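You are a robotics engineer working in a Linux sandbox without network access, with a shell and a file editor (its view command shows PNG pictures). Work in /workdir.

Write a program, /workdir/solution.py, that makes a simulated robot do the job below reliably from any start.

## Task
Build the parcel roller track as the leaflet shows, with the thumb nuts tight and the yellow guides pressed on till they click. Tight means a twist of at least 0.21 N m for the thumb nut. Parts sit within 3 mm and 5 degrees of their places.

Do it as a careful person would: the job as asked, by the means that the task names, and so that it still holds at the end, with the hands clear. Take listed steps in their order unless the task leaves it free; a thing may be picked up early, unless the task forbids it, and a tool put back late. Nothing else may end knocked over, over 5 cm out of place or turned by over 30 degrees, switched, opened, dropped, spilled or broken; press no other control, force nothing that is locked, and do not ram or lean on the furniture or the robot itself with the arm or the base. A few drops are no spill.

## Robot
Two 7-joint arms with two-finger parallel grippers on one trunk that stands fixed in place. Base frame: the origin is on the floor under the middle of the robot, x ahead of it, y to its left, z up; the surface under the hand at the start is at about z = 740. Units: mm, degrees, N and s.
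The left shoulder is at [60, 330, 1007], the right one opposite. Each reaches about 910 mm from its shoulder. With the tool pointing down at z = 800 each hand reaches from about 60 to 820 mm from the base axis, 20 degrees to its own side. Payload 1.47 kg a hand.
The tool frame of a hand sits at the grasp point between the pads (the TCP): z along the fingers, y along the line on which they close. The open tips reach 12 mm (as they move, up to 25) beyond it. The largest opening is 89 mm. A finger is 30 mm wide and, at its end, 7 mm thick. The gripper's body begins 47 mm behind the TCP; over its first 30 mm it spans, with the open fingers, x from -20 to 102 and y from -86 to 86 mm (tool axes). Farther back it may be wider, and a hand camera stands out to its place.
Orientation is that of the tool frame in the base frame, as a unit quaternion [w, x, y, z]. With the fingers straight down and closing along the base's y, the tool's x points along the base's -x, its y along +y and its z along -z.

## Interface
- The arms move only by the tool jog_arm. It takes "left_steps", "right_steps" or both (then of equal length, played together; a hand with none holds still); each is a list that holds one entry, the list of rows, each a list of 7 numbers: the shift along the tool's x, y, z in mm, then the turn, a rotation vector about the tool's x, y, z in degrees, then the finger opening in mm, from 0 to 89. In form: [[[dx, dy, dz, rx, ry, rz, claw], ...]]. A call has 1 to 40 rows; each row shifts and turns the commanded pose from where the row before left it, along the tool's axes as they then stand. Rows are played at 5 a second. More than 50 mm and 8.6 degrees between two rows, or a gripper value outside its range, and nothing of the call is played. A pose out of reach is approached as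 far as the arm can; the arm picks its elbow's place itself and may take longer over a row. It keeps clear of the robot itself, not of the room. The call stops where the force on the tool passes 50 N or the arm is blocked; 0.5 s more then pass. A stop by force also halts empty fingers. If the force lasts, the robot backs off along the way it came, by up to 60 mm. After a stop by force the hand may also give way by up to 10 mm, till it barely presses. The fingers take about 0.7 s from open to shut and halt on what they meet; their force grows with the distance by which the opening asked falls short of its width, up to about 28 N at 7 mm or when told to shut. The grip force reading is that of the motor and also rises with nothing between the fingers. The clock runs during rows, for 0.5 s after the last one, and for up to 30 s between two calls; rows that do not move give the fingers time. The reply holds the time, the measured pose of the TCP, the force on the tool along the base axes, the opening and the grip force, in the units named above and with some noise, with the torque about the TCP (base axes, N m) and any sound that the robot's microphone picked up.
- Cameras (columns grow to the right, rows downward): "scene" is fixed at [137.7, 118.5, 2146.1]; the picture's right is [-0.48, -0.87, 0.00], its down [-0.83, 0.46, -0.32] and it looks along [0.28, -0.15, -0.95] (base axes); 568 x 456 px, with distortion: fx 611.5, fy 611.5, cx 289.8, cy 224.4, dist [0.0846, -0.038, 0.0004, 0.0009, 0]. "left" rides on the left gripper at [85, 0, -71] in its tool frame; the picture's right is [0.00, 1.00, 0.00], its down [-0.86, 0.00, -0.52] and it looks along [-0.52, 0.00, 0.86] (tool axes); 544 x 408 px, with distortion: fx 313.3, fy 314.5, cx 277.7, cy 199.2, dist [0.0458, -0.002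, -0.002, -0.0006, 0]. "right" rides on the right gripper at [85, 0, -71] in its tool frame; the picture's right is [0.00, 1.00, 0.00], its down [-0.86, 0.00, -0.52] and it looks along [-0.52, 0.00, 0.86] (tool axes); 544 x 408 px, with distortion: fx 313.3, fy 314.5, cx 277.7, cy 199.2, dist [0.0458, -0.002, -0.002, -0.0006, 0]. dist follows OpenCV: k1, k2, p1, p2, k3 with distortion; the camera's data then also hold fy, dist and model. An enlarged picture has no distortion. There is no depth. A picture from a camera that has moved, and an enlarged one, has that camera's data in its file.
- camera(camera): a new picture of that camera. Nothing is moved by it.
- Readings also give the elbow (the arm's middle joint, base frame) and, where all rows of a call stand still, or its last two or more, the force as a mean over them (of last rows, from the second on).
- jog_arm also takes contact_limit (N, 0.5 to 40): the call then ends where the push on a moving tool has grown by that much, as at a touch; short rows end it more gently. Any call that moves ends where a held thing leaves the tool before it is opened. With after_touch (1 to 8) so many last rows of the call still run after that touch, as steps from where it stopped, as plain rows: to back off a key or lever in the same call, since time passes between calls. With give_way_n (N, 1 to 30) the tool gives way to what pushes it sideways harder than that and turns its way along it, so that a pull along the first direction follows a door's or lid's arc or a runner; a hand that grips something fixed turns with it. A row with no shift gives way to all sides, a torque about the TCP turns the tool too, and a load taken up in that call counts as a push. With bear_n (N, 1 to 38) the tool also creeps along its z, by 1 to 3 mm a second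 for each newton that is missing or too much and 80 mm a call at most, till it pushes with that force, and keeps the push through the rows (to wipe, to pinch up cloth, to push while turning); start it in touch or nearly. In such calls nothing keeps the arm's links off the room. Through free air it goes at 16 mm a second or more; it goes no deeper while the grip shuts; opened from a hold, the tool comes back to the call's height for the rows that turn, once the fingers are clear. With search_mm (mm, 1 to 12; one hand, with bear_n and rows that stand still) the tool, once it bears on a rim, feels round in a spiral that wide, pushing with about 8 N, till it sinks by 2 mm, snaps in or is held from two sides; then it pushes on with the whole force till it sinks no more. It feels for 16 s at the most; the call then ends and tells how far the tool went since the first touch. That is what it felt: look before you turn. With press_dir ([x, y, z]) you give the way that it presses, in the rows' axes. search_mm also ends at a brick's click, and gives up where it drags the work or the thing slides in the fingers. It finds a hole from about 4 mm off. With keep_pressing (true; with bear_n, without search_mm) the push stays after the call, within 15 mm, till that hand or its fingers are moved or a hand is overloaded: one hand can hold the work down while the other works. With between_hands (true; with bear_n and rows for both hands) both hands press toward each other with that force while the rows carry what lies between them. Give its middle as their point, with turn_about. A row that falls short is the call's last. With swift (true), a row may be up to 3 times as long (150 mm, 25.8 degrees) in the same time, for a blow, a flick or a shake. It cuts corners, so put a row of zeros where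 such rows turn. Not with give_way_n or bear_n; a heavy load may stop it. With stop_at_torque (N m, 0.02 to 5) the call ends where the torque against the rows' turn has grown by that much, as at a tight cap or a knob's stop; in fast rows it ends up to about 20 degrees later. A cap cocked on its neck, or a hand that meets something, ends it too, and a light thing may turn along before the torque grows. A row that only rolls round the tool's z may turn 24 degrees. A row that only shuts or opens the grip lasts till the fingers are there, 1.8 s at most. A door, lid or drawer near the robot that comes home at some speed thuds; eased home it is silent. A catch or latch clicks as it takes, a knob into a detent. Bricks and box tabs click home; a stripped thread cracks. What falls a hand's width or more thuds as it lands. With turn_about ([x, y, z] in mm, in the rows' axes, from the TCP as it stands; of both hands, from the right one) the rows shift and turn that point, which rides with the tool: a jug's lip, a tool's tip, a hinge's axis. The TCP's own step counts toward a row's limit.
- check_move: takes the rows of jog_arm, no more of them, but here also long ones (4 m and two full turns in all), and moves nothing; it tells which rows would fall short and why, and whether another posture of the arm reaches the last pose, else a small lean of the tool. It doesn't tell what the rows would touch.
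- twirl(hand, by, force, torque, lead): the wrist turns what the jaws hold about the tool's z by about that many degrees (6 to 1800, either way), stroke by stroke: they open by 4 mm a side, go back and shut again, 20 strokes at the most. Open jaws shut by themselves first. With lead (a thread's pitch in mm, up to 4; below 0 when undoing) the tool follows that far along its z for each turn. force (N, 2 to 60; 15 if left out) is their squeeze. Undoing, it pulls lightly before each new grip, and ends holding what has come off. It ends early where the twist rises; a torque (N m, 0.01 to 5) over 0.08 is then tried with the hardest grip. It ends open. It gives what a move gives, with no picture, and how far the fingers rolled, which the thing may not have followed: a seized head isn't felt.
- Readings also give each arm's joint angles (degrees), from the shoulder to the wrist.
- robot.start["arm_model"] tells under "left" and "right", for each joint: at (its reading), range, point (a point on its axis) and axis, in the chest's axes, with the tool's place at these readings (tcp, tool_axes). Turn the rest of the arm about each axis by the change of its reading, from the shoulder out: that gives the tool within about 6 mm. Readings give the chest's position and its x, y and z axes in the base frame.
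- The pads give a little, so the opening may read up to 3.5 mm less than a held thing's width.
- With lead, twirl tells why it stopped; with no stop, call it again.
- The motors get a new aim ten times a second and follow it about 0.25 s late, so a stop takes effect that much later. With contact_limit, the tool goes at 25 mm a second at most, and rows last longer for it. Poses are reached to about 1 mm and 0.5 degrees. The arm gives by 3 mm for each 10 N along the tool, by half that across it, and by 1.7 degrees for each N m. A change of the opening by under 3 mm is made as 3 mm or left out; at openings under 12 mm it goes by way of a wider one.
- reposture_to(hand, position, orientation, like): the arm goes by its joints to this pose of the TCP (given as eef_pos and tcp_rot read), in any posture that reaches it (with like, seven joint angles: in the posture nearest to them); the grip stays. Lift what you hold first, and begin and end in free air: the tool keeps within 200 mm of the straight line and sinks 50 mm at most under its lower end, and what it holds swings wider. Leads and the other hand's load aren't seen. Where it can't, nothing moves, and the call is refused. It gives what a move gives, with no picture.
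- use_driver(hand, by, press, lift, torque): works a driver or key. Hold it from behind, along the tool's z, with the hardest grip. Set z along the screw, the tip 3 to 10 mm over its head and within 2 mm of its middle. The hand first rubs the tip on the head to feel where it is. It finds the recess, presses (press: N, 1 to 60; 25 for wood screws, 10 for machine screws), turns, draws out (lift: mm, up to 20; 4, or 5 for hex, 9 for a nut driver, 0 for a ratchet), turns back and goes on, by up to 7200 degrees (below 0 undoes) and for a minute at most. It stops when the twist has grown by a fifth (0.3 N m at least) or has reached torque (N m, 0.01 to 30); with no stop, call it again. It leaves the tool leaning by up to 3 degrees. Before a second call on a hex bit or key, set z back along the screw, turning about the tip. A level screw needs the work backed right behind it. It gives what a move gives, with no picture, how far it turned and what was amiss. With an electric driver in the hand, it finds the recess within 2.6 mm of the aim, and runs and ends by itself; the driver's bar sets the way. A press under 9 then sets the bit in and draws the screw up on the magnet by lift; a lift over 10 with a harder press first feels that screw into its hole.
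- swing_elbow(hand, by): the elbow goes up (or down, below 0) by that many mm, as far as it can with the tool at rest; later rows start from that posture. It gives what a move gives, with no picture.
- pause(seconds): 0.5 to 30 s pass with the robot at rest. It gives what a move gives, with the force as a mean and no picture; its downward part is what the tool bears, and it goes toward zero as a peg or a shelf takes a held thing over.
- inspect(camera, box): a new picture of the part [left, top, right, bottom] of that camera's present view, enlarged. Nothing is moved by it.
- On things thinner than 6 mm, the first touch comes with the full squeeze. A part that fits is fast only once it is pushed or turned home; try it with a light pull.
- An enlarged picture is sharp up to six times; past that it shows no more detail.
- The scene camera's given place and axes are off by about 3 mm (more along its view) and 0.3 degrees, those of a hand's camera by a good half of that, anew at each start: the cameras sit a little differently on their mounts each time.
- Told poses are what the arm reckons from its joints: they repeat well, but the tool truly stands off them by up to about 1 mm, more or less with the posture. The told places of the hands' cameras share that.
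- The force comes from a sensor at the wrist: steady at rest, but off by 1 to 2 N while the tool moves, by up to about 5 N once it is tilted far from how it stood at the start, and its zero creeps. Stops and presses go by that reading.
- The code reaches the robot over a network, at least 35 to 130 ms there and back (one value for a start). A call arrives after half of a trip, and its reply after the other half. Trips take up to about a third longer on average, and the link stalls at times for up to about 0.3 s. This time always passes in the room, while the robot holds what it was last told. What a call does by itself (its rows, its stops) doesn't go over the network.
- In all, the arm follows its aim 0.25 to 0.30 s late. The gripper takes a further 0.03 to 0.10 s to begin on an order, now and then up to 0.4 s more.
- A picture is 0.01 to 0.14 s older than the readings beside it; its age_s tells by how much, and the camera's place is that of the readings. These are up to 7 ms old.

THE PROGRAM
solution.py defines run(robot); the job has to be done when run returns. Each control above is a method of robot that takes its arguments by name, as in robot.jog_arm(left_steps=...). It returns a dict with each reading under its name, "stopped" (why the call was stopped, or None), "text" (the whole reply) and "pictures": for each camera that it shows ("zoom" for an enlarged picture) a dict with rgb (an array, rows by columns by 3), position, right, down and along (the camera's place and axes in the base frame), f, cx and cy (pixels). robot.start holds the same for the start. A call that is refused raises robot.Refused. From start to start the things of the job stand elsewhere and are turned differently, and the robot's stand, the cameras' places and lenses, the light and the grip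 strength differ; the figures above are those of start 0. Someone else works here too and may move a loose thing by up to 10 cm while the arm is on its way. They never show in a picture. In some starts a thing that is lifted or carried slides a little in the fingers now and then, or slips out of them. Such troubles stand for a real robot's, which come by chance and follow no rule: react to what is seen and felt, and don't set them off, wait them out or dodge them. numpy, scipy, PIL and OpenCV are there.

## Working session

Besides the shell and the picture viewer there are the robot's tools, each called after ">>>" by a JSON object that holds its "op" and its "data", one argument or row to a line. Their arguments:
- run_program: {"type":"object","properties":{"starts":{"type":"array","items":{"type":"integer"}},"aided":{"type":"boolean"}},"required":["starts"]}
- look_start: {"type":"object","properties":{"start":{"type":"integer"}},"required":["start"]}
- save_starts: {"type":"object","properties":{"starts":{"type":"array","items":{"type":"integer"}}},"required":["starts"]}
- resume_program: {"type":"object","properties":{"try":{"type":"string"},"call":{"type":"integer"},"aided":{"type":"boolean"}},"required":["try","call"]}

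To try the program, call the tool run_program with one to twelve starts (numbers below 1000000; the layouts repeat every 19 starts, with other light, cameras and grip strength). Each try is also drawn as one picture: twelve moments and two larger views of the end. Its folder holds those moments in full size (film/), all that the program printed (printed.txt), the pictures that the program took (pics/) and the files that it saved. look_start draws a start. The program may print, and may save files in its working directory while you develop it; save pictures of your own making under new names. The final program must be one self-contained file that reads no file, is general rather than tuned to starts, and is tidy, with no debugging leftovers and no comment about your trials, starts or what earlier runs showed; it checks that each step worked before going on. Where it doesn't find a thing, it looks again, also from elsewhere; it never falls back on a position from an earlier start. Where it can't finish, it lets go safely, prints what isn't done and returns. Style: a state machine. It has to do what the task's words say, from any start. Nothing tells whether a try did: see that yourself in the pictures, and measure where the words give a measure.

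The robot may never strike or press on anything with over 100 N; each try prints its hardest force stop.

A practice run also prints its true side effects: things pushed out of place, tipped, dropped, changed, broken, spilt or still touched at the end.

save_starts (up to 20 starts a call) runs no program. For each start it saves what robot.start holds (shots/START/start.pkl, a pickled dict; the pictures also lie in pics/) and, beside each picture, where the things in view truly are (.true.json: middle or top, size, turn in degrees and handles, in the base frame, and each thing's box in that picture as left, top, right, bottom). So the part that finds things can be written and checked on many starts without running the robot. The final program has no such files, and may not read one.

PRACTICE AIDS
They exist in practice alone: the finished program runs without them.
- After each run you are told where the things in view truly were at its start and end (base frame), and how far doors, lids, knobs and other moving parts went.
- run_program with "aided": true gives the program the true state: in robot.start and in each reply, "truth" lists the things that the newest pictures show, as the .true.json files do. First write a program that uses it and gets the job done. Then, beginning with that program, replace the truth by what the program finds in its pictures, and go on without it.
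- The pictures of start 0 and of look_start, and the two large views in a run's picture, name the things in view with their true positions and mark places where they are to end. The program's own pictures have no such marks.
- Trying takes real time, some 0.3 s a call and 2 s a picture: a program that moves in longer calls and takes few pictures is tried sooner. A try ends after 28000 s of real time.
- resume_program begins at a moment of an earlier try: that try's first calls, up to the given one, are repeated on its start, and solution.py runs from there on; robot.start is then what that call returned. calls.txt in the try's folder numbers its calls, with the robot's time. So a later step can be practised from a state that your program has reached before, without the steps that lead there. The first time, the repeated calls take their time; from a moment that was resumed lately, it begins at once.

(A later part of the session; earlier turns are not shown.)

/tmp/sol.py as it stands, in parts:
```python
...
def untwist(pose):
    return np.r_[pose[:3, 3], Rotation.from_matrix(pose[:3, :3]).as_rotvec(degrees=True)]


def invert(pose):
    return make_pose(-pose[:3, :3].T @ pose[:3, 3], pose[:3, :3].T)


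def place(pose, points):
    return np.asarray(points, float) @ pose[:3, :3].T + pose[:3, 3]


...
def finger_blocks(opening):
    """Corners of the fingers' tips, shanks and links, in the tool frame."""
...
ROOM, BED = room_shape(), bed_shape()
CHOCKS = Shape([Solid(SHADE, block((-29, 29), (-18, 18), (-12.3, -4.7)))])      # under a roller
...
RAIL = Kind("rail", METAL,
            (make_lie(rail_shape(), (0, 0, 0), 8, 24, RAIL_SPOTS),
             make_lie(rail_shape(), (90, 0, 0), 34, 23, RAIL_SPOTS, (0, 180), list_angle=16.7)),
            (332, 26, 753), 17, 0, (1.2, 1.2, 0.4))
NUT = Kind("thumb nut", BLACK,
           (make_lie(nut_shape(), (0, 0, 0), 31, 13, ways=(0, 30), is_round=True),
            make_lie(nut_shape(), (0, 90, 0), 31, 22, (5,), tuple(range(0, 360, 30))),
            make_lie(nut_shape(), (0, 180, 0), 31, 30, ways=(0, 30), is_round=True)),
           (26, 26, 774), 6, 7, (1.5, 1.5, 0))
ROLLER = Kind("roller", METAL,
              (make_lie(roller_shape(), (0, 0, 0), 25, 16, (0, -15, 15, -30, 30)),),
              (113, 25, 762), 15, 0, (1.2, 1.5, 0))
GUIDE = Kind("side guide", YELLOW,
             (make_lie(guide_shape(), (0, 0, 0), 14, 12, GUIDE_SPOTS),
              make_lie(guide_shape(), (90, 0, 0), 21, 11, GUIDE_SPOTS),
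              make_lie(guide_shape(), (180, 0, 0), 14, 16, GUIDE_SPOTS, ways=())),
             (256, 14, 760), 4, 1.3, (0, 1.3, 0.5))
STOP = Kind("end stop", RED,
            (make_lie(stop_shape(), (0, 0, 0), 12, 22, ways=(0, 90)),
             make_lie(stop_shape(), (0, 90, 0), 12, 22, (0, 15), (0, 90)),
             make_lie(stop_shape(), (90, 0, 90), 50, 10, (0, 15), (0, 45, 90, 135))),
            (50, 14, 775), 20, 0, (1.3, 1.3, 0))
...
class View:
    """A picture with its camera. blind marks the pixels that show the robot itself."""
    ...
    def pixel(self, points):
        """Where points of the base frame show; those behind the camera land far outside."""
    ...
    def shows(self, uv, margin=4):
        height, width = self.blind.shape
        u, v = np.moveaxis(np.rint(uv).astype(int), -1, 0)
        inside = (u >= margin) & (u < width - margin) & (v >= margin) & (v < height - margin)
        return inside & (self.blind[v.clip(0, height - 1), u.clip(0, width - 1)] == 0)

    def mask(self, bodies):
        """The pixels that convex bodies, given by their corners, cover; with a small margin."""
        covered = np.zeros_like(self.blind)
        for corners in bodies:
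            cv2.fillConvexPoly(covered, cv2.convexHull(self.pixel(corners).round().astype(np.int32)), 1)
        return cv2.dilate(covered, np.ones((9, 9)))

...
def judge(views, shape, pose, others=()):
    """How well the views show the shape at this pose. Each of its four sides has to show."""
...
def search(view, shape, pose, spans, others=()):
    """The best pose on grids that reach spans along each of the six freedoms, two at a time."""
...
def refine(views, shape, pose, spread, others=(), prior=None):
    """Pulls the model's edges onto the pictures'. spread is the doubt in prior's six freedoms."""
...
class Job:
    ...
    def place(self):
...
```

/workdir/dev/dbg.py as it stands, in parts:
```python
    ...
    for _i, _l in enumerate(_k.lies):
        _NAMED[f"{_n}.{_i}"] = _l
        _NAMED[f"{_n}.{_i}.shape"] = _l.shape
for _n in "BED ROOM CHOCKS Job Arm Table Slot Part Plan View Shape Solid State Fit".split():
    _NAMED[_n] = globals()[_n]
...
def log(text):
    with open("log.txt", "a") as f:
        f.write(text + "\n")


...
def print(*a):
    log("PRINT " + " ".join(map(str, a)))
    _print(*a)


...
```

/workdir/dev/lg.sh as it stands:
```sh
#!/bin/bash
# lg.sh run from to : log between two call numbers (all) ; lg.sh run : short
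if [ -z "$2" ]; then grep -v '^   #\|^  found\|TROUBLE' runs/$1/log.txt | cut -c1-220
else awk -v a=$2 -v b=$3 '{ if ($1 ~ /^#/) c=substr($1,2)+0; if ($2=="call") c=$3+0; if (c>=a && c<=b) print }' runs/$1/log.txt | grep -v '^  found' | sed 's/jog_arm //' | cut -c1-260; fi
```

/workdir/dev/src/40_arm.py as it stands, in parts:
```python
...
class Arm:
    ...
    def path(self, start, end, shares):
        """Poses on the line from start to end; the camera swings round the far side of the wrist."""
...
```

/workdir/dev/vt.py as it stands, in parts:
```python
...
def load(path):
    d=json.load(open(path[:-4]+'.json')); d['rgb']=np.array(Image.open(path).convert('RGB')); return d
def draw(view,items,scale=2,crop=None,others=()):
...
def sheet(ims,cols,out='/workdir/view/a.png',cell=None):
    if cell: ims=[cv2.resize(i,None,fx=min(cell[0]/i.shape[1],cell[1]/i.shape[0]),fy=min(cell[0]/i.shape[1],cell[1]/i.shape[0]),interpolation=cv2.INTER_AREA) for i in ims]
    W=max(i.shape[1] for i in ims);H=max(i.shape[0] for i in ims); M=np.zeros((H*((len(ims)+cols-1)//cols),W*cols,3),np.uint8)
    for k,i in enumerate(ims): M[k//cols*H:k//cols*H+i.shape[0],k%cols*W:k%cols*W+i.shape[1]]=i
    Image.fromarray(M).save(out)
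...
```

```bash
cd /workdir; dev/lg.sh 018_start0 60 130 | sed 's/stopped in row.*/STOP/' | cut -c1-200; ls -la --time-style=full-iso runs/018_start0/ runs/017_start0 | head -30
```

```text
CHOOSE call 68 t=100 cpu=22 slot 2 rail
LOOK call 68 t=100 cpu=22 slot 2 rail
  plan PLACE left cost 1.3 open 28.0 tool-in-part [0.0, 0.0, 17.3, 180.0, 0.0, 0.0] grip [571.8, -119.3, 790.2, 180.0, 0.0, -90.3] goal [569.3, -120.1, 772.9, -0.0, -0.0, -90.0] slack 34,35
   #69 t=114.0 l n=19  p=[553.3, -119.9, 929.5] F=[-0.5, -0.1, 0.4] T=[0.0, -0.05, -0.01] w=88.8  
   #70 camera left
  calibrate left match 0.80/48 [-1.4, 1.57, 0.62, 0.0, -0.0, -0.02]
  closely rail lie 0 match 0.62/227 [569.6, -120.3, 772.9, 0.0, -0.0, -89.8] from [569.6, -120.3, 772.9, 0.0, -0.0, -89.8]
APPROACH call 70 t=114 cpu=22 slot 2 rail
  plan PLACE left cost 0.8 open 28.0 tool-in-part [0.0, -0.0, 17.3, 180.0, 0.0, 0.0] grip [569.6, -120.3, 790.2, 180.0, -0.0, -89.8] goal [569.3, -120.1, 772.9, -0.0, -0.0, -90.0] slack 35,35
   #71 t=118.5 l n=15  p=[569.4, -120.1, 854.2] F=[-0.2, 0.3, -0.1] T=[-0.04, -0.02, -0.01] w=27.6  
   #72 camera left
  closely rail lie 0 match 0.52/418 [570.1, -120.2, 772.9, -0.0, -0.0, -89.8] from [570.2, -118.8, 772.9, 0.0, 0.0, -89.8]
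GRIP call 72 t=118 cpu=23 slot 2 rail
   #73 t=120.1 l n=3  p=[569.9, -119.8, 818.7] F=[-0.3, 0.2, 0.0] T=[-0.02, -0.04, -0.02] w=27.6  
   #74 t=122.4 l n=8 {'contact_limit': 4.0} p=[569.7, -120.2, 790.3] F=[-0.3, 0.0, 0.3] T=[-0.01, -0.04, -0.01] w=27.6  
   #75 t=123.6 l n=2  p=[569.7, -120.3, 790.6] F=[-0.2, 0.1, 0.2] T=[-0.01, -0.02, 0.0] w=7.9  
PLACE call 75 t=124 cpu=23 slot 2 rail
   #76 t=125.6 l n=6  p=[569.4, -120.6, 818.4] F=[0.1, -0.1, -2.5] T=[0.02, 0.02, -0.01] w=7.9  
   #77 camera left
  held match 0.31/55 change [-11.1, 0.2, 2.5, -0.0, -1.4, 0.1] pose [569.6, -109.3, 803.2, 0.1, -1.4, -89.9]
  track match 0.60/132 change [-1.03, 0.31, 0.18, -0.0, 0.0, 0.11] bed [635.6, -119.1, 756.1, -0.0, 0.0, -89.8]
   #78 t=127.1 l n=3  p=[569.4, -131.1, 810.1] F=[0.4, 0.8, -0.2] T=[-0.28, 0.01, 0.04] w=7.9  
   #79 t=128.4 l n=13 {'contact_limit': 3.0} p=[570.0, -131.5, 808.8] F=[-0.2, 0.8, -1.0] T=[-0.19, 0.0, -0.02] w=7.9 STOP
   #80 t=129.5 l n=2  p=[568.9, -130.9, 814.5] F=[0.3, 0.5, -2.3] T=[-0.08, 0.04, -0.02] w=7.9  
   #81 camera left
  held match 0.74/66 change [10.1, 0.2, -2.1, 0.0, 1.2, 0.0] pose [569.3, -129.3, 797.5, -0.0, 1.3, -89.9]
  track match 0.67/119 change [-0.4, 0.05, 0.03, 0.0, 0.0, -0.04] bed [635.6, -118.7, 756.1, 0.0, 0.0, -89.9]
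   #82 t=131.1 l n=3  p=[569.4, -118.6, 810.8] F=[0.2, 0.4, -2.7] T=[-0.05, 0.04, -0.01] w=7.9  
   #83 t=132.9 l n=13 {'contact_limit': 3.0} p=[569.2, -119.2, 803.6] F=[0.0, -0.9, -2.3] T=[-0.04, 0.04, -0.01] w=7.9 STOP
   #84 t=134.2 l n=3  p=[569.7, -118.8, 818.3] F=[0.3, 0.0, -2.2] T=[0.0, 0.05, -0.02] w=7.9  
   #85 camera left
  held match 0.74/67 change [0.2, 0.2, -0.1, 0.0, 0.0, 0.0] pose [570.3, -117.8, 801.2, -0.0, 0.1, -90.0]
  track match 0.60/133 change [-0.02, 0.18, -0.06, -0.0, -0.0, 0.01] bed [635.8, -118.6, 756.1, -0.0, 0.0, -89.9]
   #86 t=135.4 l n=2  p=[568.1, -119.8, 811.7] F=[-0.2, -0.2, -1.9] T=[0.04, -0.02, -0.01] w=7.9  
   #87 t=137.0 l n=13 {'contact_limit': 3.0} p=[568.4, -120.2, 806.6] F=[0.2, 0.3, -1.9] T=[-0.08, -0.01, -0.02] w=7.9 STOP
   #88 t=138.3 l n=3  p=[568.1, -120.1, 817.2] F=[-0.1, 0.2, -2.0] T=[-0.03, -0.01, -0.01] w=7.9  
   #89 camera left
  held match 0.75/67 change [-0.2, -0.0, -0.0, 0.0, -0.0, -0.0] pose [568.7, -119.0, 800.1, 0.1, -0.2, -89.9]
  track match 0.61/126 change [-0.0, 0.07, -0.05, -0.0, -0.0, 0.01] bed [635.9, -118.6, 756.0, -0.0, 0.0, -89.9]
   #90 t=139.6 l n=2  p=[569.1, -120.3, 810.8] F=[-0.3, 0.1, -2.1] T=[-0.01, -0.03, -0.02] w=7.9  
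   #91 t=143.0 l n=13 {'contact_limit': 3.0} p=[569.3, -119.3, 790.6] F=[-0.2, 0.3, -1.5] T=[0.09, -0.02, -0.01] w=7.9 STOP
   #92 t=144.3 l n=2  p=[569.2, -120.3, 790.4] F=[-0.3, 0.3, 0.1] T=[-0.04, -0.04, -0.02] w=13.7  
CHECK call 92 t=144 cpu=23 slot 2 rail
   #93 t=148.9 l n=19  p=[552.2, -118.7, 929.2] F=[-0.1, 0.1, 0.7] T=[0.0, 0.02, -0.01] w=88.8  
   #94 camera left
  track match 0.70/174 change [1.68, -0.86, 0.04, 0.0, -0.0, -0.04] bed [635.0, -120.3, 756.1, 0.0, -0.0, -89.9]
  laid rail match 0.61/227 off-home [-0.7, 0.1, 0.0, -0.0, -0.1, 0.0] misfit [0.7 0.  0.1]
REVIEW call 94 t=149 cpu=23 slot 2 rail
   #95 t=150.9 l n=5  p=[626.0, -120.2, 967.7] F=[0.0, 0.0, 0.7] T=[-0.02, 0.02, -0.02] w=88.8  
   #96 camera left
  track match 0.68/596 change [0.46, -0.05, 0.12, -0.0, -0.0, 0.02] bed [635.0, -120.8, 756.2, -0.0, -0.0, -89.9]
  laid rail match 0.62/220 off-home [-1.2, 0.3, 0.3, -0.0, -0.2, 0.2] misfit [1.2 0.3 0.3]
  laid rail match 0.73/189 off-home [-0.8, 0.2, 0.2, -0.0, -0.1, 0.0] misfit [0.8 0.2 0.2]
CHOOSE call 96 t=151 cpu=24 slot 2 rail
LOOK call 96 t=151 cpu=24 slot 3 thumb nut
  plan PLACE right cost 0.6 open 51.0 tool-in-part [0.0, 0.0, 29.9, 180.0, 0.0, 0.0] grip [495.6, -209.5, 797.4, 180.0, -0.0, 11.1] goal [701.3, -272.6, 785.7, -0.0, 0.0, 0.1] slack 262,70
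   #97 t=156.1 l n=20  p=[258.0, 519.5, 1000.3] F=[0.1, 0.2, 0.3] T=[-0.03, 0.02, -0.01] w=88.8  
   #98 t=159.9 r n=15  p=[483.5, -211.1, 852.7] F=[0.2, 0.0, 0.0] T=[0.01, 0.02, 0.01] w=88.3  
   #99 camera right
  closely thumb nut lie 0 match 0.58/47 [495.0, -210.6, 767.5, -0.0, -0.0, -114.9] from [495.0, -210.6, 767.5, -0.0, -0.0, -114.5]
APPROACH call 99 t=160 cpu=25 slot 3 thumb nut
  plan PLACE right cost 0.2 open 51.0 tool-in-part [0.0, -0.0, 29.9, 180.0, 0.0, 0.0] grip [495.0, -210.6, 797.4, 180.0, 0.0, 5.1] goal [701.3, -272.6, 785.7, -0.0, 0.0, 0.1] slack 263,70
   #100 t=162.9 r n=4  p=[495.9, -210.1, 849.7] F=[0.1, -0.3, -0.2] T=[0.05, 0.0, 0.01] w=50.4  
   #101 camera right
  closely thumb nut lie 0 match 0.57/94 [495.0, -210.7, 767.5, -0.0, -0.0, -114.5] from [495.1, -210.7, 767.5, -0.0, -0.0, -114.6]
GRIP call 101 t=163 cpu=26 slot 3 thumb nut
   #102 t=164.5 r n=3  p=[494.8, -210.6, 815.1] F=[0.0, -0.1, -0.1] T=[0.01, -0.01, 0.0] w=50.4  
   #103 t=166.2 r n=5 {'contact_limit': 4.0} p=[495.2, -210.5, 797.4] F=[0.0, -0.2, -0.2] T=[0.04, -0.02, 0.0] w=50.4  
   #104 t=167.4 r n=2  p=[495.2, -210.6, 797.1] F=[0.0, -0.4, -0.4] T=[0.05, -0.01, 0.0] w=30.8  
PLACE call 104 t=167 cpu=26 slot 3 thumb nut
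   #105 t=171.9 r n=18  p=[701.3, -272.8, 830.0] F=[0.1, -0.4, -0.3] T=[0.06, 0.01, 0.01] w=30.8  
   #106 camera right
  held match 0.49/47 change [-2.2, 0.2, -1.8, 0.0, -2.8, 0.0] pose [698.9, -272.6, 798.6, 0.0, -2.8, 0.2]
  track match 0.64/243 change [-0.41, 0.82, -0.52, -0.0, 0.0, -0.07] bed [635.8, -120.4, 755.7, -0.0, 0.0, -90.0]
   #107 t=173.2 r n=2  p=[705.3, -272.3, 825.9] F=[-0.2, -0.1, -0.5] T=[0.02, -0.03, 0.0] w=30.8  
   #108 t=175.3 r n=7 {'contact_limit': 3.0} p=[705.2, -272.5, 815.5] F=[-0.2, 0.0, 0.0] T=[0.03, -0.01, 0.01] w=30.8 STOP
   #109 t=176.5 r n=2  p=[705.7, -273.4, 815.7] F=[0.0, -0.3, -0.1] T=[0.05, 0.0, 0.0] w=36.8  
CHECK call 109 t=176 cpu=26 slot 3 thumb nut
   #110 t=178.9 r n=8  p=[668.8, -272.6, 862.8] F=[0.1, 0.0, -0.7] T=[-0.01, -0.04, 0.02] w=88.8  
   #111 camera right
  track match 0.63/312 change [-0.14, -0.29, 0.15, 0.0, -0.0, -0.01] bed [635.5, -120.2, 755.8, 0.0, 0.0, -90.0]
  laid thumb nut match 0.67/43 off-home [-0.2, -0.4, 6.9, -0.0, 0.1, -25.9] misfit [0.4 6.9 0.1]
TIGHTEN call 111 t=179 cpu=26 slot 3 thumb nut
   #112 t=181.9 r n=10  p=[702.2, -272.5, 843.7] F=[-0.4, -0.1, -0.2] T=[0.02, -0.07, 0.01] w=42.0  
   #113 t=184.0 r n=7 {'contact_limit': 4.0} p=[701.7, -272.2, 817.7] F=[-0.1, -0.4, -0.1] T=[0.08, -0.03, 0.01] w=42.0  
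   #114 t=185.0 r n=2  p=[701.7, -272.1, 817.7] F=[-0.2, -0.2, -0.1] T=[0.04, -0.04, 0.01] w=42.0  
   #115 t=188.7 r n=12  p=[700.9, -272.8, 817.6] F=[-2.3, -1.8, 0.4] T=[-0.02, 0.01, 0.03] w=30.8  
   #116 t=192.6 r n=12  p=[701.1, -272.5, 817.7] F=[-2.7, -1.8, 0.2] T=[0.01, 0.01, 0.03] w=30.0  
   #117 t=196.5 r n=12  p=[701.0, -272.7, 817.6] F=[-0.7, -0.4, -0.2] T=[0.03, -0.02, -0.02] w=30.8  
   #118 t=200.6 r n=12  p=[701.0, -272.4, 816.6] F=[-0.2, 0.2, -0.4] T=[0.03, -0.04, -0.02] w=30.8  
   #119 t=204.4 r n=12  p=[700.8, -272.6, 816.8] F=[-0.4, -0.1, -0.4] T=[0.02, 0.0, -0.02] w=30.0  
   #120 t=209.1 r n=12  p=[701.2, -271.9, 816.3] F=[-0.2, 0.5, -0.1] T=[-0.03, -0.09, -0.02] w=30.8  
   #121 t=213.0 r n=12  p=[700.9, -272.6, 817.5] F=[-2.5, -1.0, 0.3] T=[-0.01, 0.0, -0.02] w=30.8  
   #122 t=216.9 r n=12  p=[700.9, -272.8, 817.0] F=[-2.8, -1.9, 0.3] T=[0.02, 0.0, 0.02] w=30.0  
   #123 t=221.8 r n=12  p=[701.4, -272.2, 816.6] F=[-0.9, -0.2, 1.9] T=[-0.02, 0.02, -0.02] w=30.8  
   #124 t=225.7 r n=12  p=[701.4, -272.1, 815.9] F=[0.0, 0.3, -0.1] T=[0.03, 0.0, 0.01] w=30.8  
   #125 t=229.5 r n=12  p=[701.1, -272.4, 815.4] F=[-0.1, -0.4, -0.2] T=[0.05, 0.0, -0.02] w=30.0  
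   #126 t=233.4 r n=12  p=[701.1, -272.3, 815.8] F=[0.1, 0.1, -0.2] T=[0.03, -0.01, -0.03] w=30.8  
   #127 t=237.3 r n=12  p=[701.1, -272.3, 815.5] F=[-0.1, -0.3, -0.1] T=[0.04, -0.03, -0.03] w=30.8  
   #128 t=241.4 r n=12  p=[701.1, -272.6, 815.3] F=[-0.3, 0.3, -0.2] T=[-0.02, -0.01, -0.01] w=30.0  
   #129 t=245.2 r n=12  p=[701.2, -272.5, 815.1] F=[0.0, 0.3, -0.2] T=[-0.02, -0.02, -0.03] w=30.8  
   #130 t=249.1 r n=12  p=[701.0, -272.7, 815.0] F=[-0.3, -0.2, 0.0] T=[0.03, -0.01, 0.01] w=30.8  
runs/017_start0:
total 1092
drwxr-xr-x  5 agent agent   4096 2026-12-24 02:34:31.871616819 +0000 .
drwxr-xr-x 31 agent agent   4096 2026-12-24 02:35:54.971620324 +0000 ..
-rw-r--r--  1 agent agent    239 1970-01-01 00:00:00.000000000 +0000 calls.txt
drwxr-xr-x  2 agent agent   4096 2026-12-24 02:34:31.867616819 +0000 film
-rw-r--r--  1 agent agent 983364 1970-01-01 00:00:00.000000000 +0000 film.png
-rw-r--r--  1 agent agent   1454 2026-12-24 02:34:21.351616376 +0000 log.txt
-rw-r--r--  1 agent agent      5 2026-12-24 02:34:21.355429032 +0000 looks.pkl
drwxr-xr-x  2 agent agent   4096 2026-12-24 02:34:21.342437563 +0000 pics
-rw-r--r--  1 agent agent    701 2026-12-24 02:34:21.351616376 +0000 printed.txt
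drwxr-xr-x  2 agent agent   4096 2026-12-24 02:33:44.059614803 +0000 snap
-rw-r--r--  1 agent agent  91583 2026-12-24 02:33:43.061640692 +0000 solution.py

runs/018_start0/:
total 1472
drwxr-xr-x  5 agent agent    4096 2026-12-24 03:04:46.263693347 +0000 .
drwxr-xr-x 31 agent agent    4096 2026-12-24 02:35:54.971620324 +0000 ..
-rw-r--r--  1 agent agent    5262 1970-01-01 00:00:00.000000000 +0000 calls.txt
drwxr-xr-x  2 agent agent    4096 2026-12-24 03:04:46.235693346 +0000 film
-rw-r--r--  1 agent agent 1225675 1970-01-01 00:00:00.000000000 +0000 film.png
-rw-r--r--  1 agent agent   40564 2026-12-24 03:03:56.204697762 +0000 log.txt
-rw-r--r--  1 agent agent  103167 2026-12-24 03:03:56.206116413 +0000 looks.pkl
drwxr-xr-x  2 agent agent    4096 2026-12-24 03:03:56.140783247 +0000 pics
-rw-r--r--  1 agent agent     473 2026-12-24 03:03:56.204697762 +0000 printed.txt
drwxr-xr-x  2 agent agent    4096 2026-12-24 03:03:46.715690836 +0000 snap
-rw-r--r--  1 agent agent   91586 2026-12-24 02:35:54.976205255 +0000 solution.py
```

```bash
cd /workdir; cat > dev/times.py <<'E'
import sys,os,glob,re,collections
for run in sys.argv[1:]:
    L=[l.split() for l in open(f'/workdir/runs/{run}/log.txt') if re.match(r'[A-Z_]+ call',l)]
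    rows=[(l[0],int(l[2]),float(l[3][2:]),os.path.getmtime(f'/workdir/runs/{run}/snap/{int(l[2]):04d}_{l[0]}.pkl')) for l in L]
    T=collections.defaultdict(lambda:[0,0,0,0])
    for a,b in zip(rows,rows[1:]):
        t=T[a[0]]; t[0]+=1; t[1]+=b[1]-a[1]; t[2]+=b[2]-a[2]; t[3]+=b[3]-a[3]
    print(run, 'total real',round(rows[-1][3]-rows[0][3]))
    for k,t in T.items(): print(f'  {k:10s} n={t[0]:3d} calls={t[1]:4d} sim={t[2]:5.0f} real={t[3]:6.0f}')
E
python dev/times.py 018_start0 018_start3; dev/lg.sh 018_start0 131 275 | sed 's/stopped in row.*/STOP/' | grep -v 'n=12 ' | cut -c1-170 | grep -v '^   #.*camera' | tail -n +1 | head -120
```

```text
018_start0 total real 1671
  FIND_BED   n=  1 calls=  14 sim=   13 real=    33
  SURVEY     n=  2 calls=  12 sim=    2 real=    28
  CHOOSE     n=  8 calls=   0 sim=    0 real=     0
  LOOK       n=  8 calls=  18 sim=   62 real=   109
  APPROACH   n=  8 calls=  16 sim=   29 real=    54
  GRIP       n=  8 calls=  24 sim=   40 real=    72
  PLACE      n=  7 calls=  57 sim=   86 real=   242
  CHECK      n=  5 calls=  10 sim=   17 real=    30
  SET_DOWN   n=  2 calls=   6 sim=    8 real=    21
  RECOVER    n=  1 calls=   3 sim=   10 real=    20
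  REVIEW     n=  1 calls=   2 sim=    2 real=     4
  TIGHTEN    n=  3 calls= 109 sim=  413 real=  1057
018_start3 total real 1679
  FIND_BED   n=  1 calls=  14 sim=   13 real=    32
  SURVEY     n=  3 calls=  25 sim=    8 real=    47
  CHOOSE     n=  9 calls=   0 sim=    0 real=     0
  LOOK       n=  9 calls=  19 sim=   63 real=   113
  APPROACH   n=  9 calls=  19 sim=   35 real=    68
  GRIP       n=  9 calls=  27 sim=   43 real=    73
  PLACE      n=  8 calls=  50 sim=   82 real=   219
  CHECK      n=  6 calls=  12 sim=   18 real=    36
  REVIEW     n=  1 calls=   2 sim=    2 real=     4
  TIGHTEN    n=  3 calls= 108 sim=  407 real=  1041
  SET_DOWN   n=  2 calls=   8 sim=   14 real=    26
  RECOVER    n=  1 calls=   3 sim=   10 real=    18
   #148 t=318.1 r n=2  p=[701.2, -271.8, 812.2] F=[0.0, 0.1, 0.0] T=[0.0, -0.01, 0.01] w=42.4  
CHOOSE call 148 t=318 cpu=27 slot 3 thumb nut
LOOK call 148 t=318 cpu=27 slot 4 thumb nut
  plan SET_DOWN right cost 10.4 open 51.0 tool-in-part [16.8, -0.0, 16.7, 180.0, -60.0, 180.0] grip [424.6, -196.8, 775.2, 180.0, -60.0, 129.0] goal [490.8, 10.4, 764.6, 
   #149 t=324.1 r n=17  p=[430.3, -203.0, 876.7] F=[0.2, -0.3, -0.2] T=[0.08, 0.03, 0.01] w=88.8  
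  closely thumb nut lie 0 match 0.80/39 [407.8, -180.6, 767.5, 0.0, -0.0, -57.8] from [407.8, -180.6, 767.5, 0.0, -0.0, -59.2]
APPROACH call 150 t=324 cpu=30 slot 4 thumb nut
  plan PLACE right cost 0.2 open 51.0 tool-in-part [0.0, 0.0, 29.9, 180.0, 0.0, 0.0] grip [407.8, -180.6, 797.4, 180.0, -0.0, 2.2] goal [569.6, -272.3, 785.3, 0.0, -0.0, 
   #151 t=330.0 r n=19  p=[408.1, -180.0, 851.5] F=[0.2, 0.0, -0.5] T=[0.01, 0.02, 0.0] w=50.9  
  closely thumb nut lie 0 match 0.54/87 [407.8, -180.0, 767.5, 0.0, -0.0, -53.8] from [408.2, -179.4, 767.5, 0.0, -0.0, -57.5]
GRIP call 152 t=330 cpu=30 slot 4 thumb nut
   #153 t=331.6 r n=3  p=[408.2, -180.2, 816.7] F=[0.1, -0.1, 0.0] T=[0.02, 0.0, 0.01] w=50.9  
   #154 t=333.2 r n=5 {'contact_limit': 4.0} p=[408.3, -180.0, 798.0] F=[0.2, -0.1, -0.1] T=[0.02, 0.01, 0.0] w=50.9  
   #155 t=334.7 r n=2  p=[408.4, -180.0, 798.2] F=[-0.2, -0.3, -0.3] T=[0.04, -0.02, 0.0] w=30.8  
PLACE call 155 t=335 cpu=30 slot 4 thumb nut
   #156 t=338.9 r n=17  p=[569.8, -272.2, 832.4] F=[-0.1, 0.0, -0.3] T=[0.01, -0.03, 0.01] w=30.8  
  held match 0.53/47 change [0.2, 0.4, 0.5, 0.0, -0.4, 0.0] pose [569.6, -271.7, 802.2, 0.2, -0.7, 0.0]
  track match 0.66/167 change [-0.53, 0.38, 0.52, -0.0, -0.0, -0.12] bed [635.9, -119.7, 756.3, -0.0, -0.0, -90.1]
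   #158 t=340.3 r n=2  p=[570.0, -272.1, 827.0] F=[0.0, -0.1, -0.4] T=[0.02, 0.0, 0.0] w=30.8  
   #159 t=342.1 r n=7 {'contact_limit': 3.0} p=[570.1, -272.1, 817.1] F=[-0.1, 0.3, -0.3] T=[0.0, -0.03, 0.0] w=30.8 STOP
   #160 t=343.4 r n=2  p=[570.1, -272.1, 817.1] F=[-0.3, 0.0, 0.0] T=[0.0, -0.04, 0.01] w=36.8  
CHECK call 160 t=343 cpu=30 slot 4 thumb nut
   #161 t=345.8 r n=8  p=[536.4, -271.6, 863.7] F=[0.1, 0.3, -0.2] T=[-0.07, -0.01, 0.0] w=88.8  
  track match 0.61/202 change [0.14, 0.12, -0.18, 0.0, 0.0, -0.11] bed [636.0, -119.8, 756.2, -0.0, -0.0, -90.2]
  laid thumb nut match 0.82/43 off-home [0.1, -0.5, 7.1, -0.0, 0.2, 28.5] misfit [0.5 7.1 0.2]
TIGHTEN call 162 t=346 cpu=31 slot 4 thumb nut
   #163 t=348.8 r n=10  p=[569.8, -271.7, 843.5] F=[0.0, 0.0, -0.3] T=[0.0, -0.01, 0.0] w=42.0  
   #164 t=350.9 r n=7 {'contact_limit': 4.0} p=[569.7, -271.2, 818.2] F=[0.0, 0.1, -0.3] T=[-0.01, -0.01, 0.0] w=42.0  
   #165 t=351.9 r n=2  p=[569.7, -271.2, 818.4] F=[-0.2, 0.0, -0.3] T=[0.01, -0.04, 0.0] w=42.0  
   #198 t=479.6 r n=2  p=[569.7, -272.3, 813.2] F=[0.0, 0.2, -0.3] T=[-0.01, -0.01, 0.01] w=42.4  
CHOOSE call 198 t=480 cpu=31 slot 4 thumb nut
LOOK call 198 t=480 cpu=31 slot 5 thumb nut
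  plan PLACE left cost 1.6 open 51.0 tool-in-part [-3.4, -0.0, 29.6, 180.0, -10.0, 0.0] grip [513.1, -74.8, 797.1, 180.0, -10.0, -37.9] goal [702.5, 31.9, 785.7, -0.0, -0
   #199 t=484.0 r n=18  p=[259.6, -519.9, 1001.2] F=[0.1, 0.1, -0.3] T=[-0.01, 0.01, 0.0] w=88.8  
   #200 t=489.0 l n=21  p=[506.3, -70.2, 850.1] F=[0.7, 0.9, -0.1] T=[-0.13, 0.11, 0.0] w=88.8  
  closely thumb nut lie 0 match 0.59/47 [512.9, -77.4, 767.5, -0.0, 0.0, -99.7] from [512.9, -77.4, 767.5, -0.0, 0.0, -99.7]
APPROACH call 201 t=489 cpu=32 slot 5 thumb nut
  plan PLACE left cost 1.1 open 51.0 tool-in-part [-3.4, 0.0, 29.6, 180.0, -10.0, 0.0] grip [510.3, -75.3, 797.1, 180.0, -10.0, -39.7] goal [702.5, 31.9, 785.7, -0.0, -0.
   #202 t=492.0 l n=4  p=[509.4, -75.5, 849.7] F=[0.2, 0.7, 0.2] T=[-0.11, 0.02, -0.02] w=50.9  
  closely thumb nut lie 0 match 0.48/91 [513.0, -77.5, 767.5, -0.0, 0.0, -99.8] from [513.3, -77.7, 767.5, -0.0, 0.0, -99.8]
GRIP call 203 t=492 cpu=33 slot 5 thumb nut
   #204 t=493.6 l n=3  p=[509.3, -75.7, 814.5] F=[0.1, 0.2, 0.2] T=[-0.02, 0.02, 0.0] w=50.9  
   #205 t=495.2 l n=5 {'contact_limit': 4.0} p=[509.7, -75.6, 796.6] F=[0.3, 0.6, -0.1] T=[-0.09, 0.04, -0.02] w=50.9  
   #206 t=496.7 l n=2  p=[509.8, -75.5, 796.7] F=[0.5, 0.8, 0.3] T=[-0.1, 0.02, -0.02] w=30.8  
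PLACE call 206 t=497 cpu=33 slot 5 thumb nut
   #207 t=501.2 l n=18  p=[699.0, 33.7, 830.6] F=[0.2, 0.8, 0.0] T=[-0.12, 0.04, -0.02] w=30.8  
  held match 0.58/36 change [0.6, -0.2, 0.5, -0.0, -0.1, -0.0] pose [702.7, 31.3, 801.9, -0.2, -0.1, -30.2]
  track match 0.70/146 change [0.28, -1.04, -0.01, 0.0, 0.0, 0.14] bed [635.0, -120.1, 756.2, 0.0, 0.0, -90.1]
   #209 t=502.5 l n=2  p=[697.5, 33.5, 824.3] F=[-0.1, 0.8, -0.2] T=[-0.11, -0.01, -0.02] w=30.8  
   #210 t=504.4 l n=7 {'contact_limit': 3.0} p=[697.7, 34.5, 815.0] F=[0.3, 0.1, 0.2] T=[0.0, -0.01, 0.0] w=30.8 STOP
   #211 t=505.7 l n=2  p=[697.7, 34.5, 814.9] F=[-0.3, 0.4, 0.1] T=[-0.05, -0.04, -0.01] w=36.8  
CHECK call 211 t=506 cpu=33 slot 5 thumb nut
   #212 t=507.6 l n=6  p=[673.0, 48.4, 863.4] F=[-0.4, 0.5, -0.5] T=[-0.07, -0.07, -0.02] w=88.3  
  track match 0.54/226 change [0.03, -0.39, -0.06, -0.0, -0.0, -0.05] bed [634.6, -120.1, 756.1, -0.0, 0.0, -90.1]
  laid thumb nut match 0.75/43 off-home [-0.2, -0.1, 6.7, -0.0, 0.3, 0.4] misfit [0.3 6.7 0.3]
TIGHTEN call 213 t=508 cpu=33 slot 5 thumb nut
   #214 t=511.6 l n=15  p=[699.3, 32.2, 842.9] F=[0.0, 0.4, 0.0] T=[-0.06, 0.01, -0.01] w=42.4  
   #215 t=513.7 l n=7 {'contact_limit': 4.0} p=[700.3, 32.3, 818.3] F=[0.2, 0.1, 0.5] T=[-0.02, 0.04, 0.0] w=42.4  
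   #216 t=514.8 l n=2  p=[700.2, 32.1, 817.6] F=[0.0, 0.2, 0.2] T=[-0.03, 0.02, 0.0] w=42.4  
   #249 t=648.5 l n=2  p=[699.5, 32.8, 811.6] F=[0.1, 0.5, -0.3] T=[-0.06, 0.01, 0.0] w=41.5  
CHOOSE call 249 t=648 cpu=34 slot 5 thumb nut
LOOK call 249 t=648 cpu=34 slot 6 thumb nut
  plan PLACE left cost 0.1 open 51.0 tool-in-part [0.0, 0.0, 29.9, 180.0, 0.0, 0.0] grip [414.1, 4.8, 797.4, 180.0, -0.0, -45.9] goal [568.9, 32.0, 785.6, 0.0, 0.0, -30.1
   #250 t=653.4 l n=20  p=[406.6, 13.0, 850.7] F=[0.1, 0.5, -0.2] T=[-0.07, 0.02, 0.01] w=88.8  
  closely thumb nut lie 0 match 0.57/48 [411.0, 3.6, 767.5, 0.0, 0.0, -18.0] from [409.5, 4.7, 767.8, 3.8, 11.3, -19.0]
APPROACH call 251 t=653 cpu=35 slot 6 thumb nut
  plan PLACE left cost 0.1 open 51.0 tool-in-part [-0.0, -0.0, 29.9, 180.0, 0.0, 180.0] grip [411.0, 3.6, 797.4, 180.0, 0.0, -48.0] goal [568.9, 32.0, 785.6, -0.0, -0.0, 
   #252 t=656.0 l n=2  p=[411.8, 3.9, 850.4] F=[0.1, 0.6, -0.4] T=[-0.08, 0.0, 0.0] w=50.9  
  closely thumb nut lie 0 match 0.55/98 [411.0, 3.5, 767.5, 0.0, 0.0, -17.7] from [411.0, 3.4, 767.5, 0.0, 0.0, -17.9]
GRIP call 253 t=656 cpu=35 slot 6 thumb nut
   #254 t=657.5 l n=3  p=[411.1, 3.3, 815.9] F=[0.4, 0.2, 0.0] T=[-0.02, 0.06, 0.01] w=50.9  
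   #255 t=659.2 l n=5 {'contact_limit': 4.0} p=[411.5, 3.4, 797.4] F=[-0.1, 0.9, -0.3] T=[-0.13, -0.02, 0.01] w=50.9  
   #256 t=660.7 l n=2  p=[411.4, 3.4, 797.5] F=[-0.1, 0.9, 0.1] T=[-0.13, -0.01, 0.0] w=30.8  
PLACE call 256 t=661 cpu=35 slot 6 thumb nut
   #257 t=664.6 l n=14  p=[569.6, 32.1, 832.3] F=[0.1, 0.8, -0.7] T=[-0.12, 0.02, 0.01] w=30.8  
  held match 0.19/32 change [0.0, 0.0, 0.0, 0.0, 0.0, 0.0] pose [569.2, 32.2, 802.3, 0.1, -0.0, 149.7]
PRINT Trouble in PLACE: the thumb nut is not in the fingers as it was
!! TROUBLE in PLACE
SET_DOWN call 258 t=665 cpu=36 slot 6 thumb nut
   #259 t=667.7 l n=10  p=[471.2, 10.4, 822.3] F=[0.3, 0.7, -0.1] T=[-0.1, 0.04, 0.01] w=30.8  
  held match 0.32/30 change [-4.9, -0.0, 3.8, -0.0, -9.5, 0.0] pose [474.3, 7.3, 796.1, 0.0, -9.7, 134.9]
   #261 t=669.3 l n=4  p=[464.7, 17.4, 800.9] F=[-0.2, 0.1, -0.6] T=[-0.01, -0.05, 0.01] w=30.8  
   #262 t=670.6 l n=10 {'contact_limit': 3.0} p=[464.7, 17.2, 798.2] F=[-0.2, 0.2, 0.1] T=[-0.02, -0.03, 0.01] w=30.8 STOP
   #263 t=671.9 l n=2  p=[464.7, 17.2, 798.2] F=[0.0, 0.3, 0.0] T=[-0.04, 0.0, 0.0] w=36.8  
   #264 t=673.3 l n=4  p=[464.4, 16.7, 843.2] F=[-0.5, 0.7, -0.2] T=[-0.11, -0.08, 0.0] w=36.8  
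CHOOSE call 264 t=673 cpu=36 slot 6 thumb nut
LOOK call 264 t=673 cpu=36 slot 6 thumb nut
  plan PLACE left cost 0.1 open 51.0 tool-in-part [-0.0, -0.0, 29.9, 180.0, 0.0, 180.0] grip [470.8, 10.4, 797.4, 180.0, 0.0, -44.9] goal [568.9, 32.0, 785.6, -0.0, -0.0,
   #265 t=674.9 l n=4  p=[462.6, 18.4, 850.9] F=[-0.3, 0.7, -0.2] T=[-0.11, -0.04, 0.01] w=88.8  
  closely thumb nut lie 0 match 0.56/48 [470.1, 11.4, 767.5, -0.0, -0.0, 164.5] from [470.1, 11.4, 767.5, -0.0, -0.0, 164.7]
APPROACH call 266 t=675 cpu=37 slot 6 thumb nut
  plan PLACE left cost 0.2 open 51.0 tool-in-part [0.0, 0.0, 29.9, 180.0, 0.0, 0.0] grip [470.1, 11.4, 797.4, 180.0, 0.0, -45.5] goal [568.9, 32.0, 785.6, 0.0, 0.0, -30.1
   #267 t=677.3 l n=2  p=[470.9, 11.5, 850.6] F=[0.4, 0.7, 0.5] T=[-0.11, 0.05, 0.0] w=50.9  
  closely thumb nut lie 0 match 0.55/98 [470.0, 11.4, 767.5, -0.0, -0.0, 164.7] from [469.9, 11.4, 767.5, -0.0, -0.0, 164.8]
GRIP call 268 t=677 cpu=38 slot 6 thumb nut
   #269 t=678.8 l n=3  p=[470.3, 11.1, 815.4] F=[-0.4, 0.6, 0.1] T=[-0.08, -0.07, 0.0] w=50.9  
   #270 t=680.5 l n=5 {'contact_limit': 4.0} p=[470.3, 11.5, 797.6] F=[0.2, 1.0, -0.3] T=[-0.14, 0.03, -0.01] w=50.9  
   #271 t=682.0 l n=2  p=[470.2, 11.4, 797.6] F=[-0.1, 1.3, 0.1] T=[-0.19, -0.01, 0.0] w=30.8  
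PLACE call 271 t=682 cpu=38 slot 6 thumb nut
  held match 0.22/31 change [0.0, 0.0, 0.0, 0.0, 0.0, 0.0] pose [569.4, 31.8, 802.2, 0.3, -0.0, -30.0]
PRINT Trouble in PLACE: the thumb nut is not in the fingers as it was
!! TROUBLE in PLACE
```

```bash
cd /workdir; cat >> dev/vt.py <<'E'
import sol as _sol
_NAMED = {}
for _n, _k in dict(RAIL=RAIL, NUT=NUT, ROLLER=ROLLER, GUIDE=GUIDE, STOP=STOP).items():
    _NAMED[_n] = _k
    for _i, _l in enumerate(_k.lies):
        _NAMED[f"{_n}.{_i}"] = _l; _NAMED[f"{_n}.{_i}.shape"] = _l.shape
for _n in "BED ROOM CHOCKS Job Arm Table Slot Part Plan View Shape Solid State Fit".split(): _NAMED[_n] = getattr(_sol,_n)
def _vs(self,d): self.__dict__.update(d); self.rgb=self.rgb.astype(np.float32)
View.__setstate__=_vs
def snap(run,call):
    """the last snapshot made before that call"""
    fs=[f for f in glob.glob(f'/workdir/runs/{run}/snap/*.pkl') if int(os.path.basename(f)[:4])<call]
    order=[f"{int(l.split()[2]):04d}_{l.split()[0]}.pkl" for l in open(f'/workdir/runs/{run}/log.txt') if re.match(r'[A-Z_]+ call',l)]
    f=max(fs,key=lambda f:len(order)-order[::-1].index(os.path.basename(f)))
    class U(pickle.Unpickler):
        def persistent_load(self,key): return None if key=='robot' else _NAMED[key]
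    job,state,*_=U(open(f,'rb')).load(); return job,state
_looks={}
def looks(run):
    if run not in _looks:
        L=pickle.load(open(f'/workdir/runs/{run}/looks.pkl','rb'))
        files=sorted((f for f in glob.glob(f'/workdir/runs/{run}/pics/*.png') if re.search('(left|right).png',f) and not os.path.basename(f).startswith('000')),key=lambda f:int(os.path.basename(f).split('_')[0]))
        for l,f in zip(L,files[len(files)-len(L):]): l['file']=f
        _looks[run]={l['call']:l for l in L}
    return _looks[run]
def getview(run,call):
    l=looks(run)[call]; v=View(load(l['file'])); v.pose=l['pose']
    v.blind=v.mask([place(l['tool'],c) for c in finger_blocks(l['width'])]); v.tool=l['tool']; v.truth=l['truth']; return v
E
cat > /tmp/h.py <<'E'
import sys; sys.path.insert(0,'/workdir/dev')
from vt import *
ims=[]
for a in sys.argv[1:]:
    run,call=a.split(':'); call=int(call); v=getview(run,call); job,state=snap(run,call)
    pose=v.tool@job.held; sh=job.part.lie.shape
    f=judge([v],sh,pose); r=refine([v],sh,pose,(3,.3,1,.05,1,.2)); print(a,state,round(f.match,2),round(r.match,2),untwist(invert(pose)@r.pose))
    ims.append(draw(v,[(sh,pose)],2)[200:,250:850])
sheet(ims,2)
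E
python /tmp/h.py 018_start0:23 018_start0:53 018_start0:106 018_start0:258
```

```text
018_start0:23 State.PLACE 0.12 0.68 [-0.94  0.49 -0.21 -0.    0.22  0.15]
018_start0:53 State.PLACE 0.11 0.61 [-0.88  0.59 -0.2  -0.01  0.09  0.2 ]
018_start0:106 State.PLACE 0.41 0.49 [-0.29  0.23  0.14  0.   -0.04  0.  ]
018_start0:258 State.PLACE 0.34 0.34 [-0.04  0.01 -0.16 -0.   -0.08 -0.  ]
```

View /workdir/view/a.png

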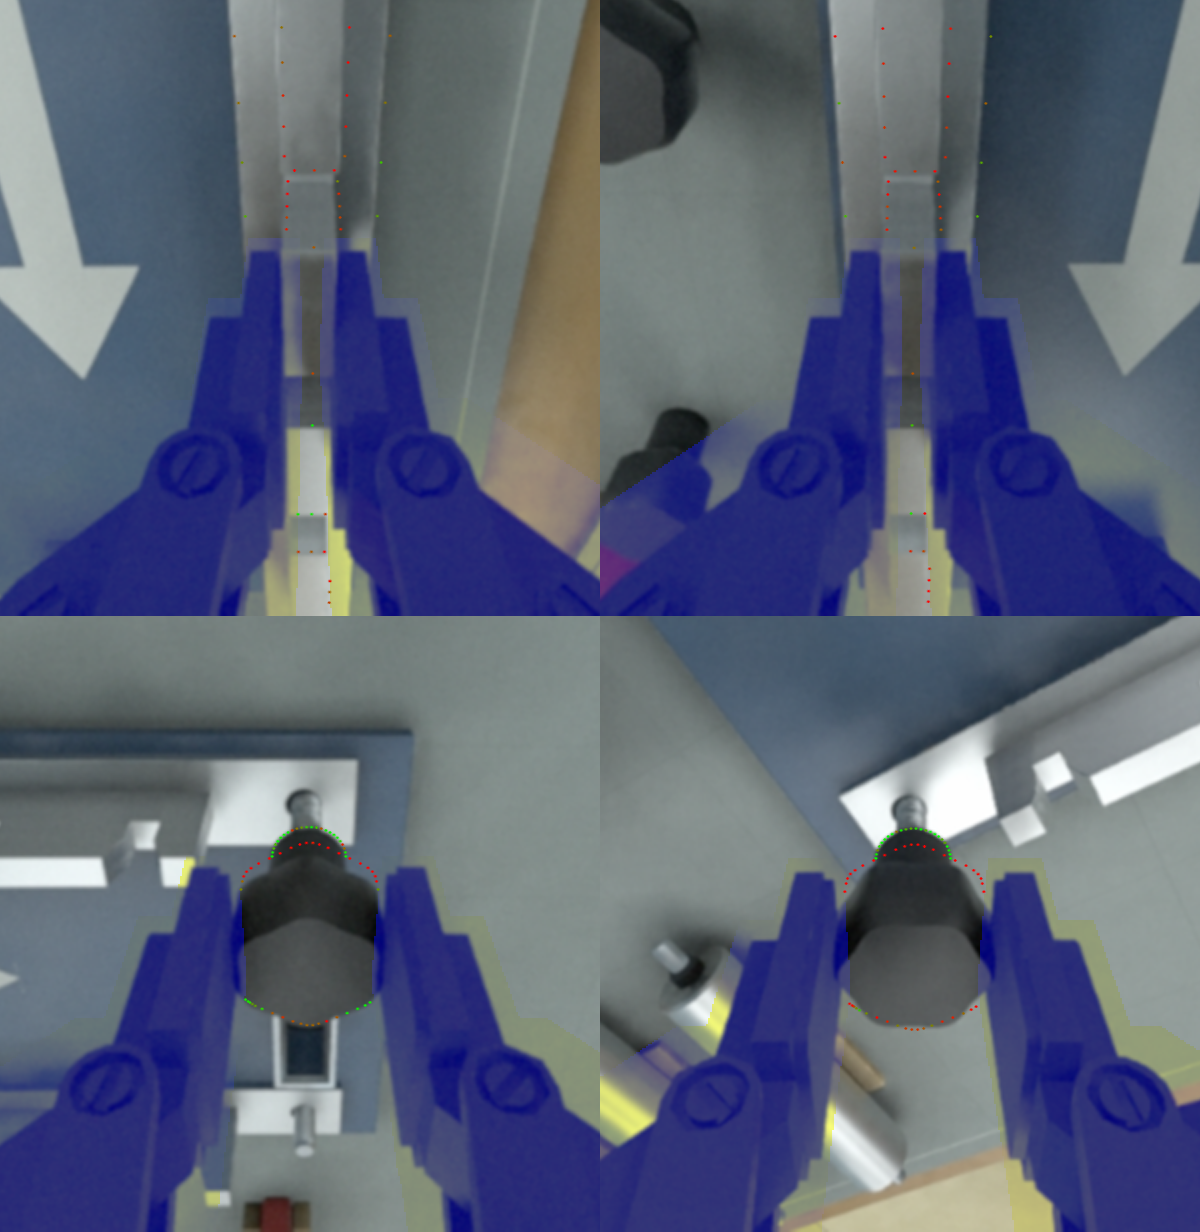

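```bash
cd /workdir; cat > /tmp/h2.py <<'E'
import sys; sys.path.insert(0,'/workdir/dev')
from vt import *
ims=[]
for run in('018_start0','018_start3'):
  for call,l in looks(run).items():
    v=getview(run,call)
    for t in (v.truth or {}).get('things',[]) if isinstance(v.truth,dict) else (v.truth or []):
        if t['name']=='thumb nut' and t['centre'][2]<790:
            c=np.array(t['centre']); d=c-v.pose[:3,3]; dist=np.linalg.norm(d); el=np.degrees(np.arcsin(-d[2]/dist)); uv=v.pixel(c)
            if dist<230 and el<58 and v.shows(uv,45):
                r=int(313*30/dist); u,w=uv.astype(int); im=v.rgb[max(w-r,0):w+r,max(u-r,0):u+r]
                im=cv2.resize((255*(im/255)**0.55).astype(np.uint8),(290,290),interpolation=cv2.INTER_CUBIC)
                cv2.putText(im,f'{run[-1]}:{call} el{el:.0f} d{dist:.0f} y{t["yaw"]:.0f}',(3,14),0,0.45,(255,255,0),1); ims.append((el,im))
print(len(ims)); ims=[i for e,i in sorted(ims,key=lambda x:x[0])]; sheet(ims[::max(1,len(ims)//12)][:12],4)
E
python /tmp/h2.py
```

```text
9
```

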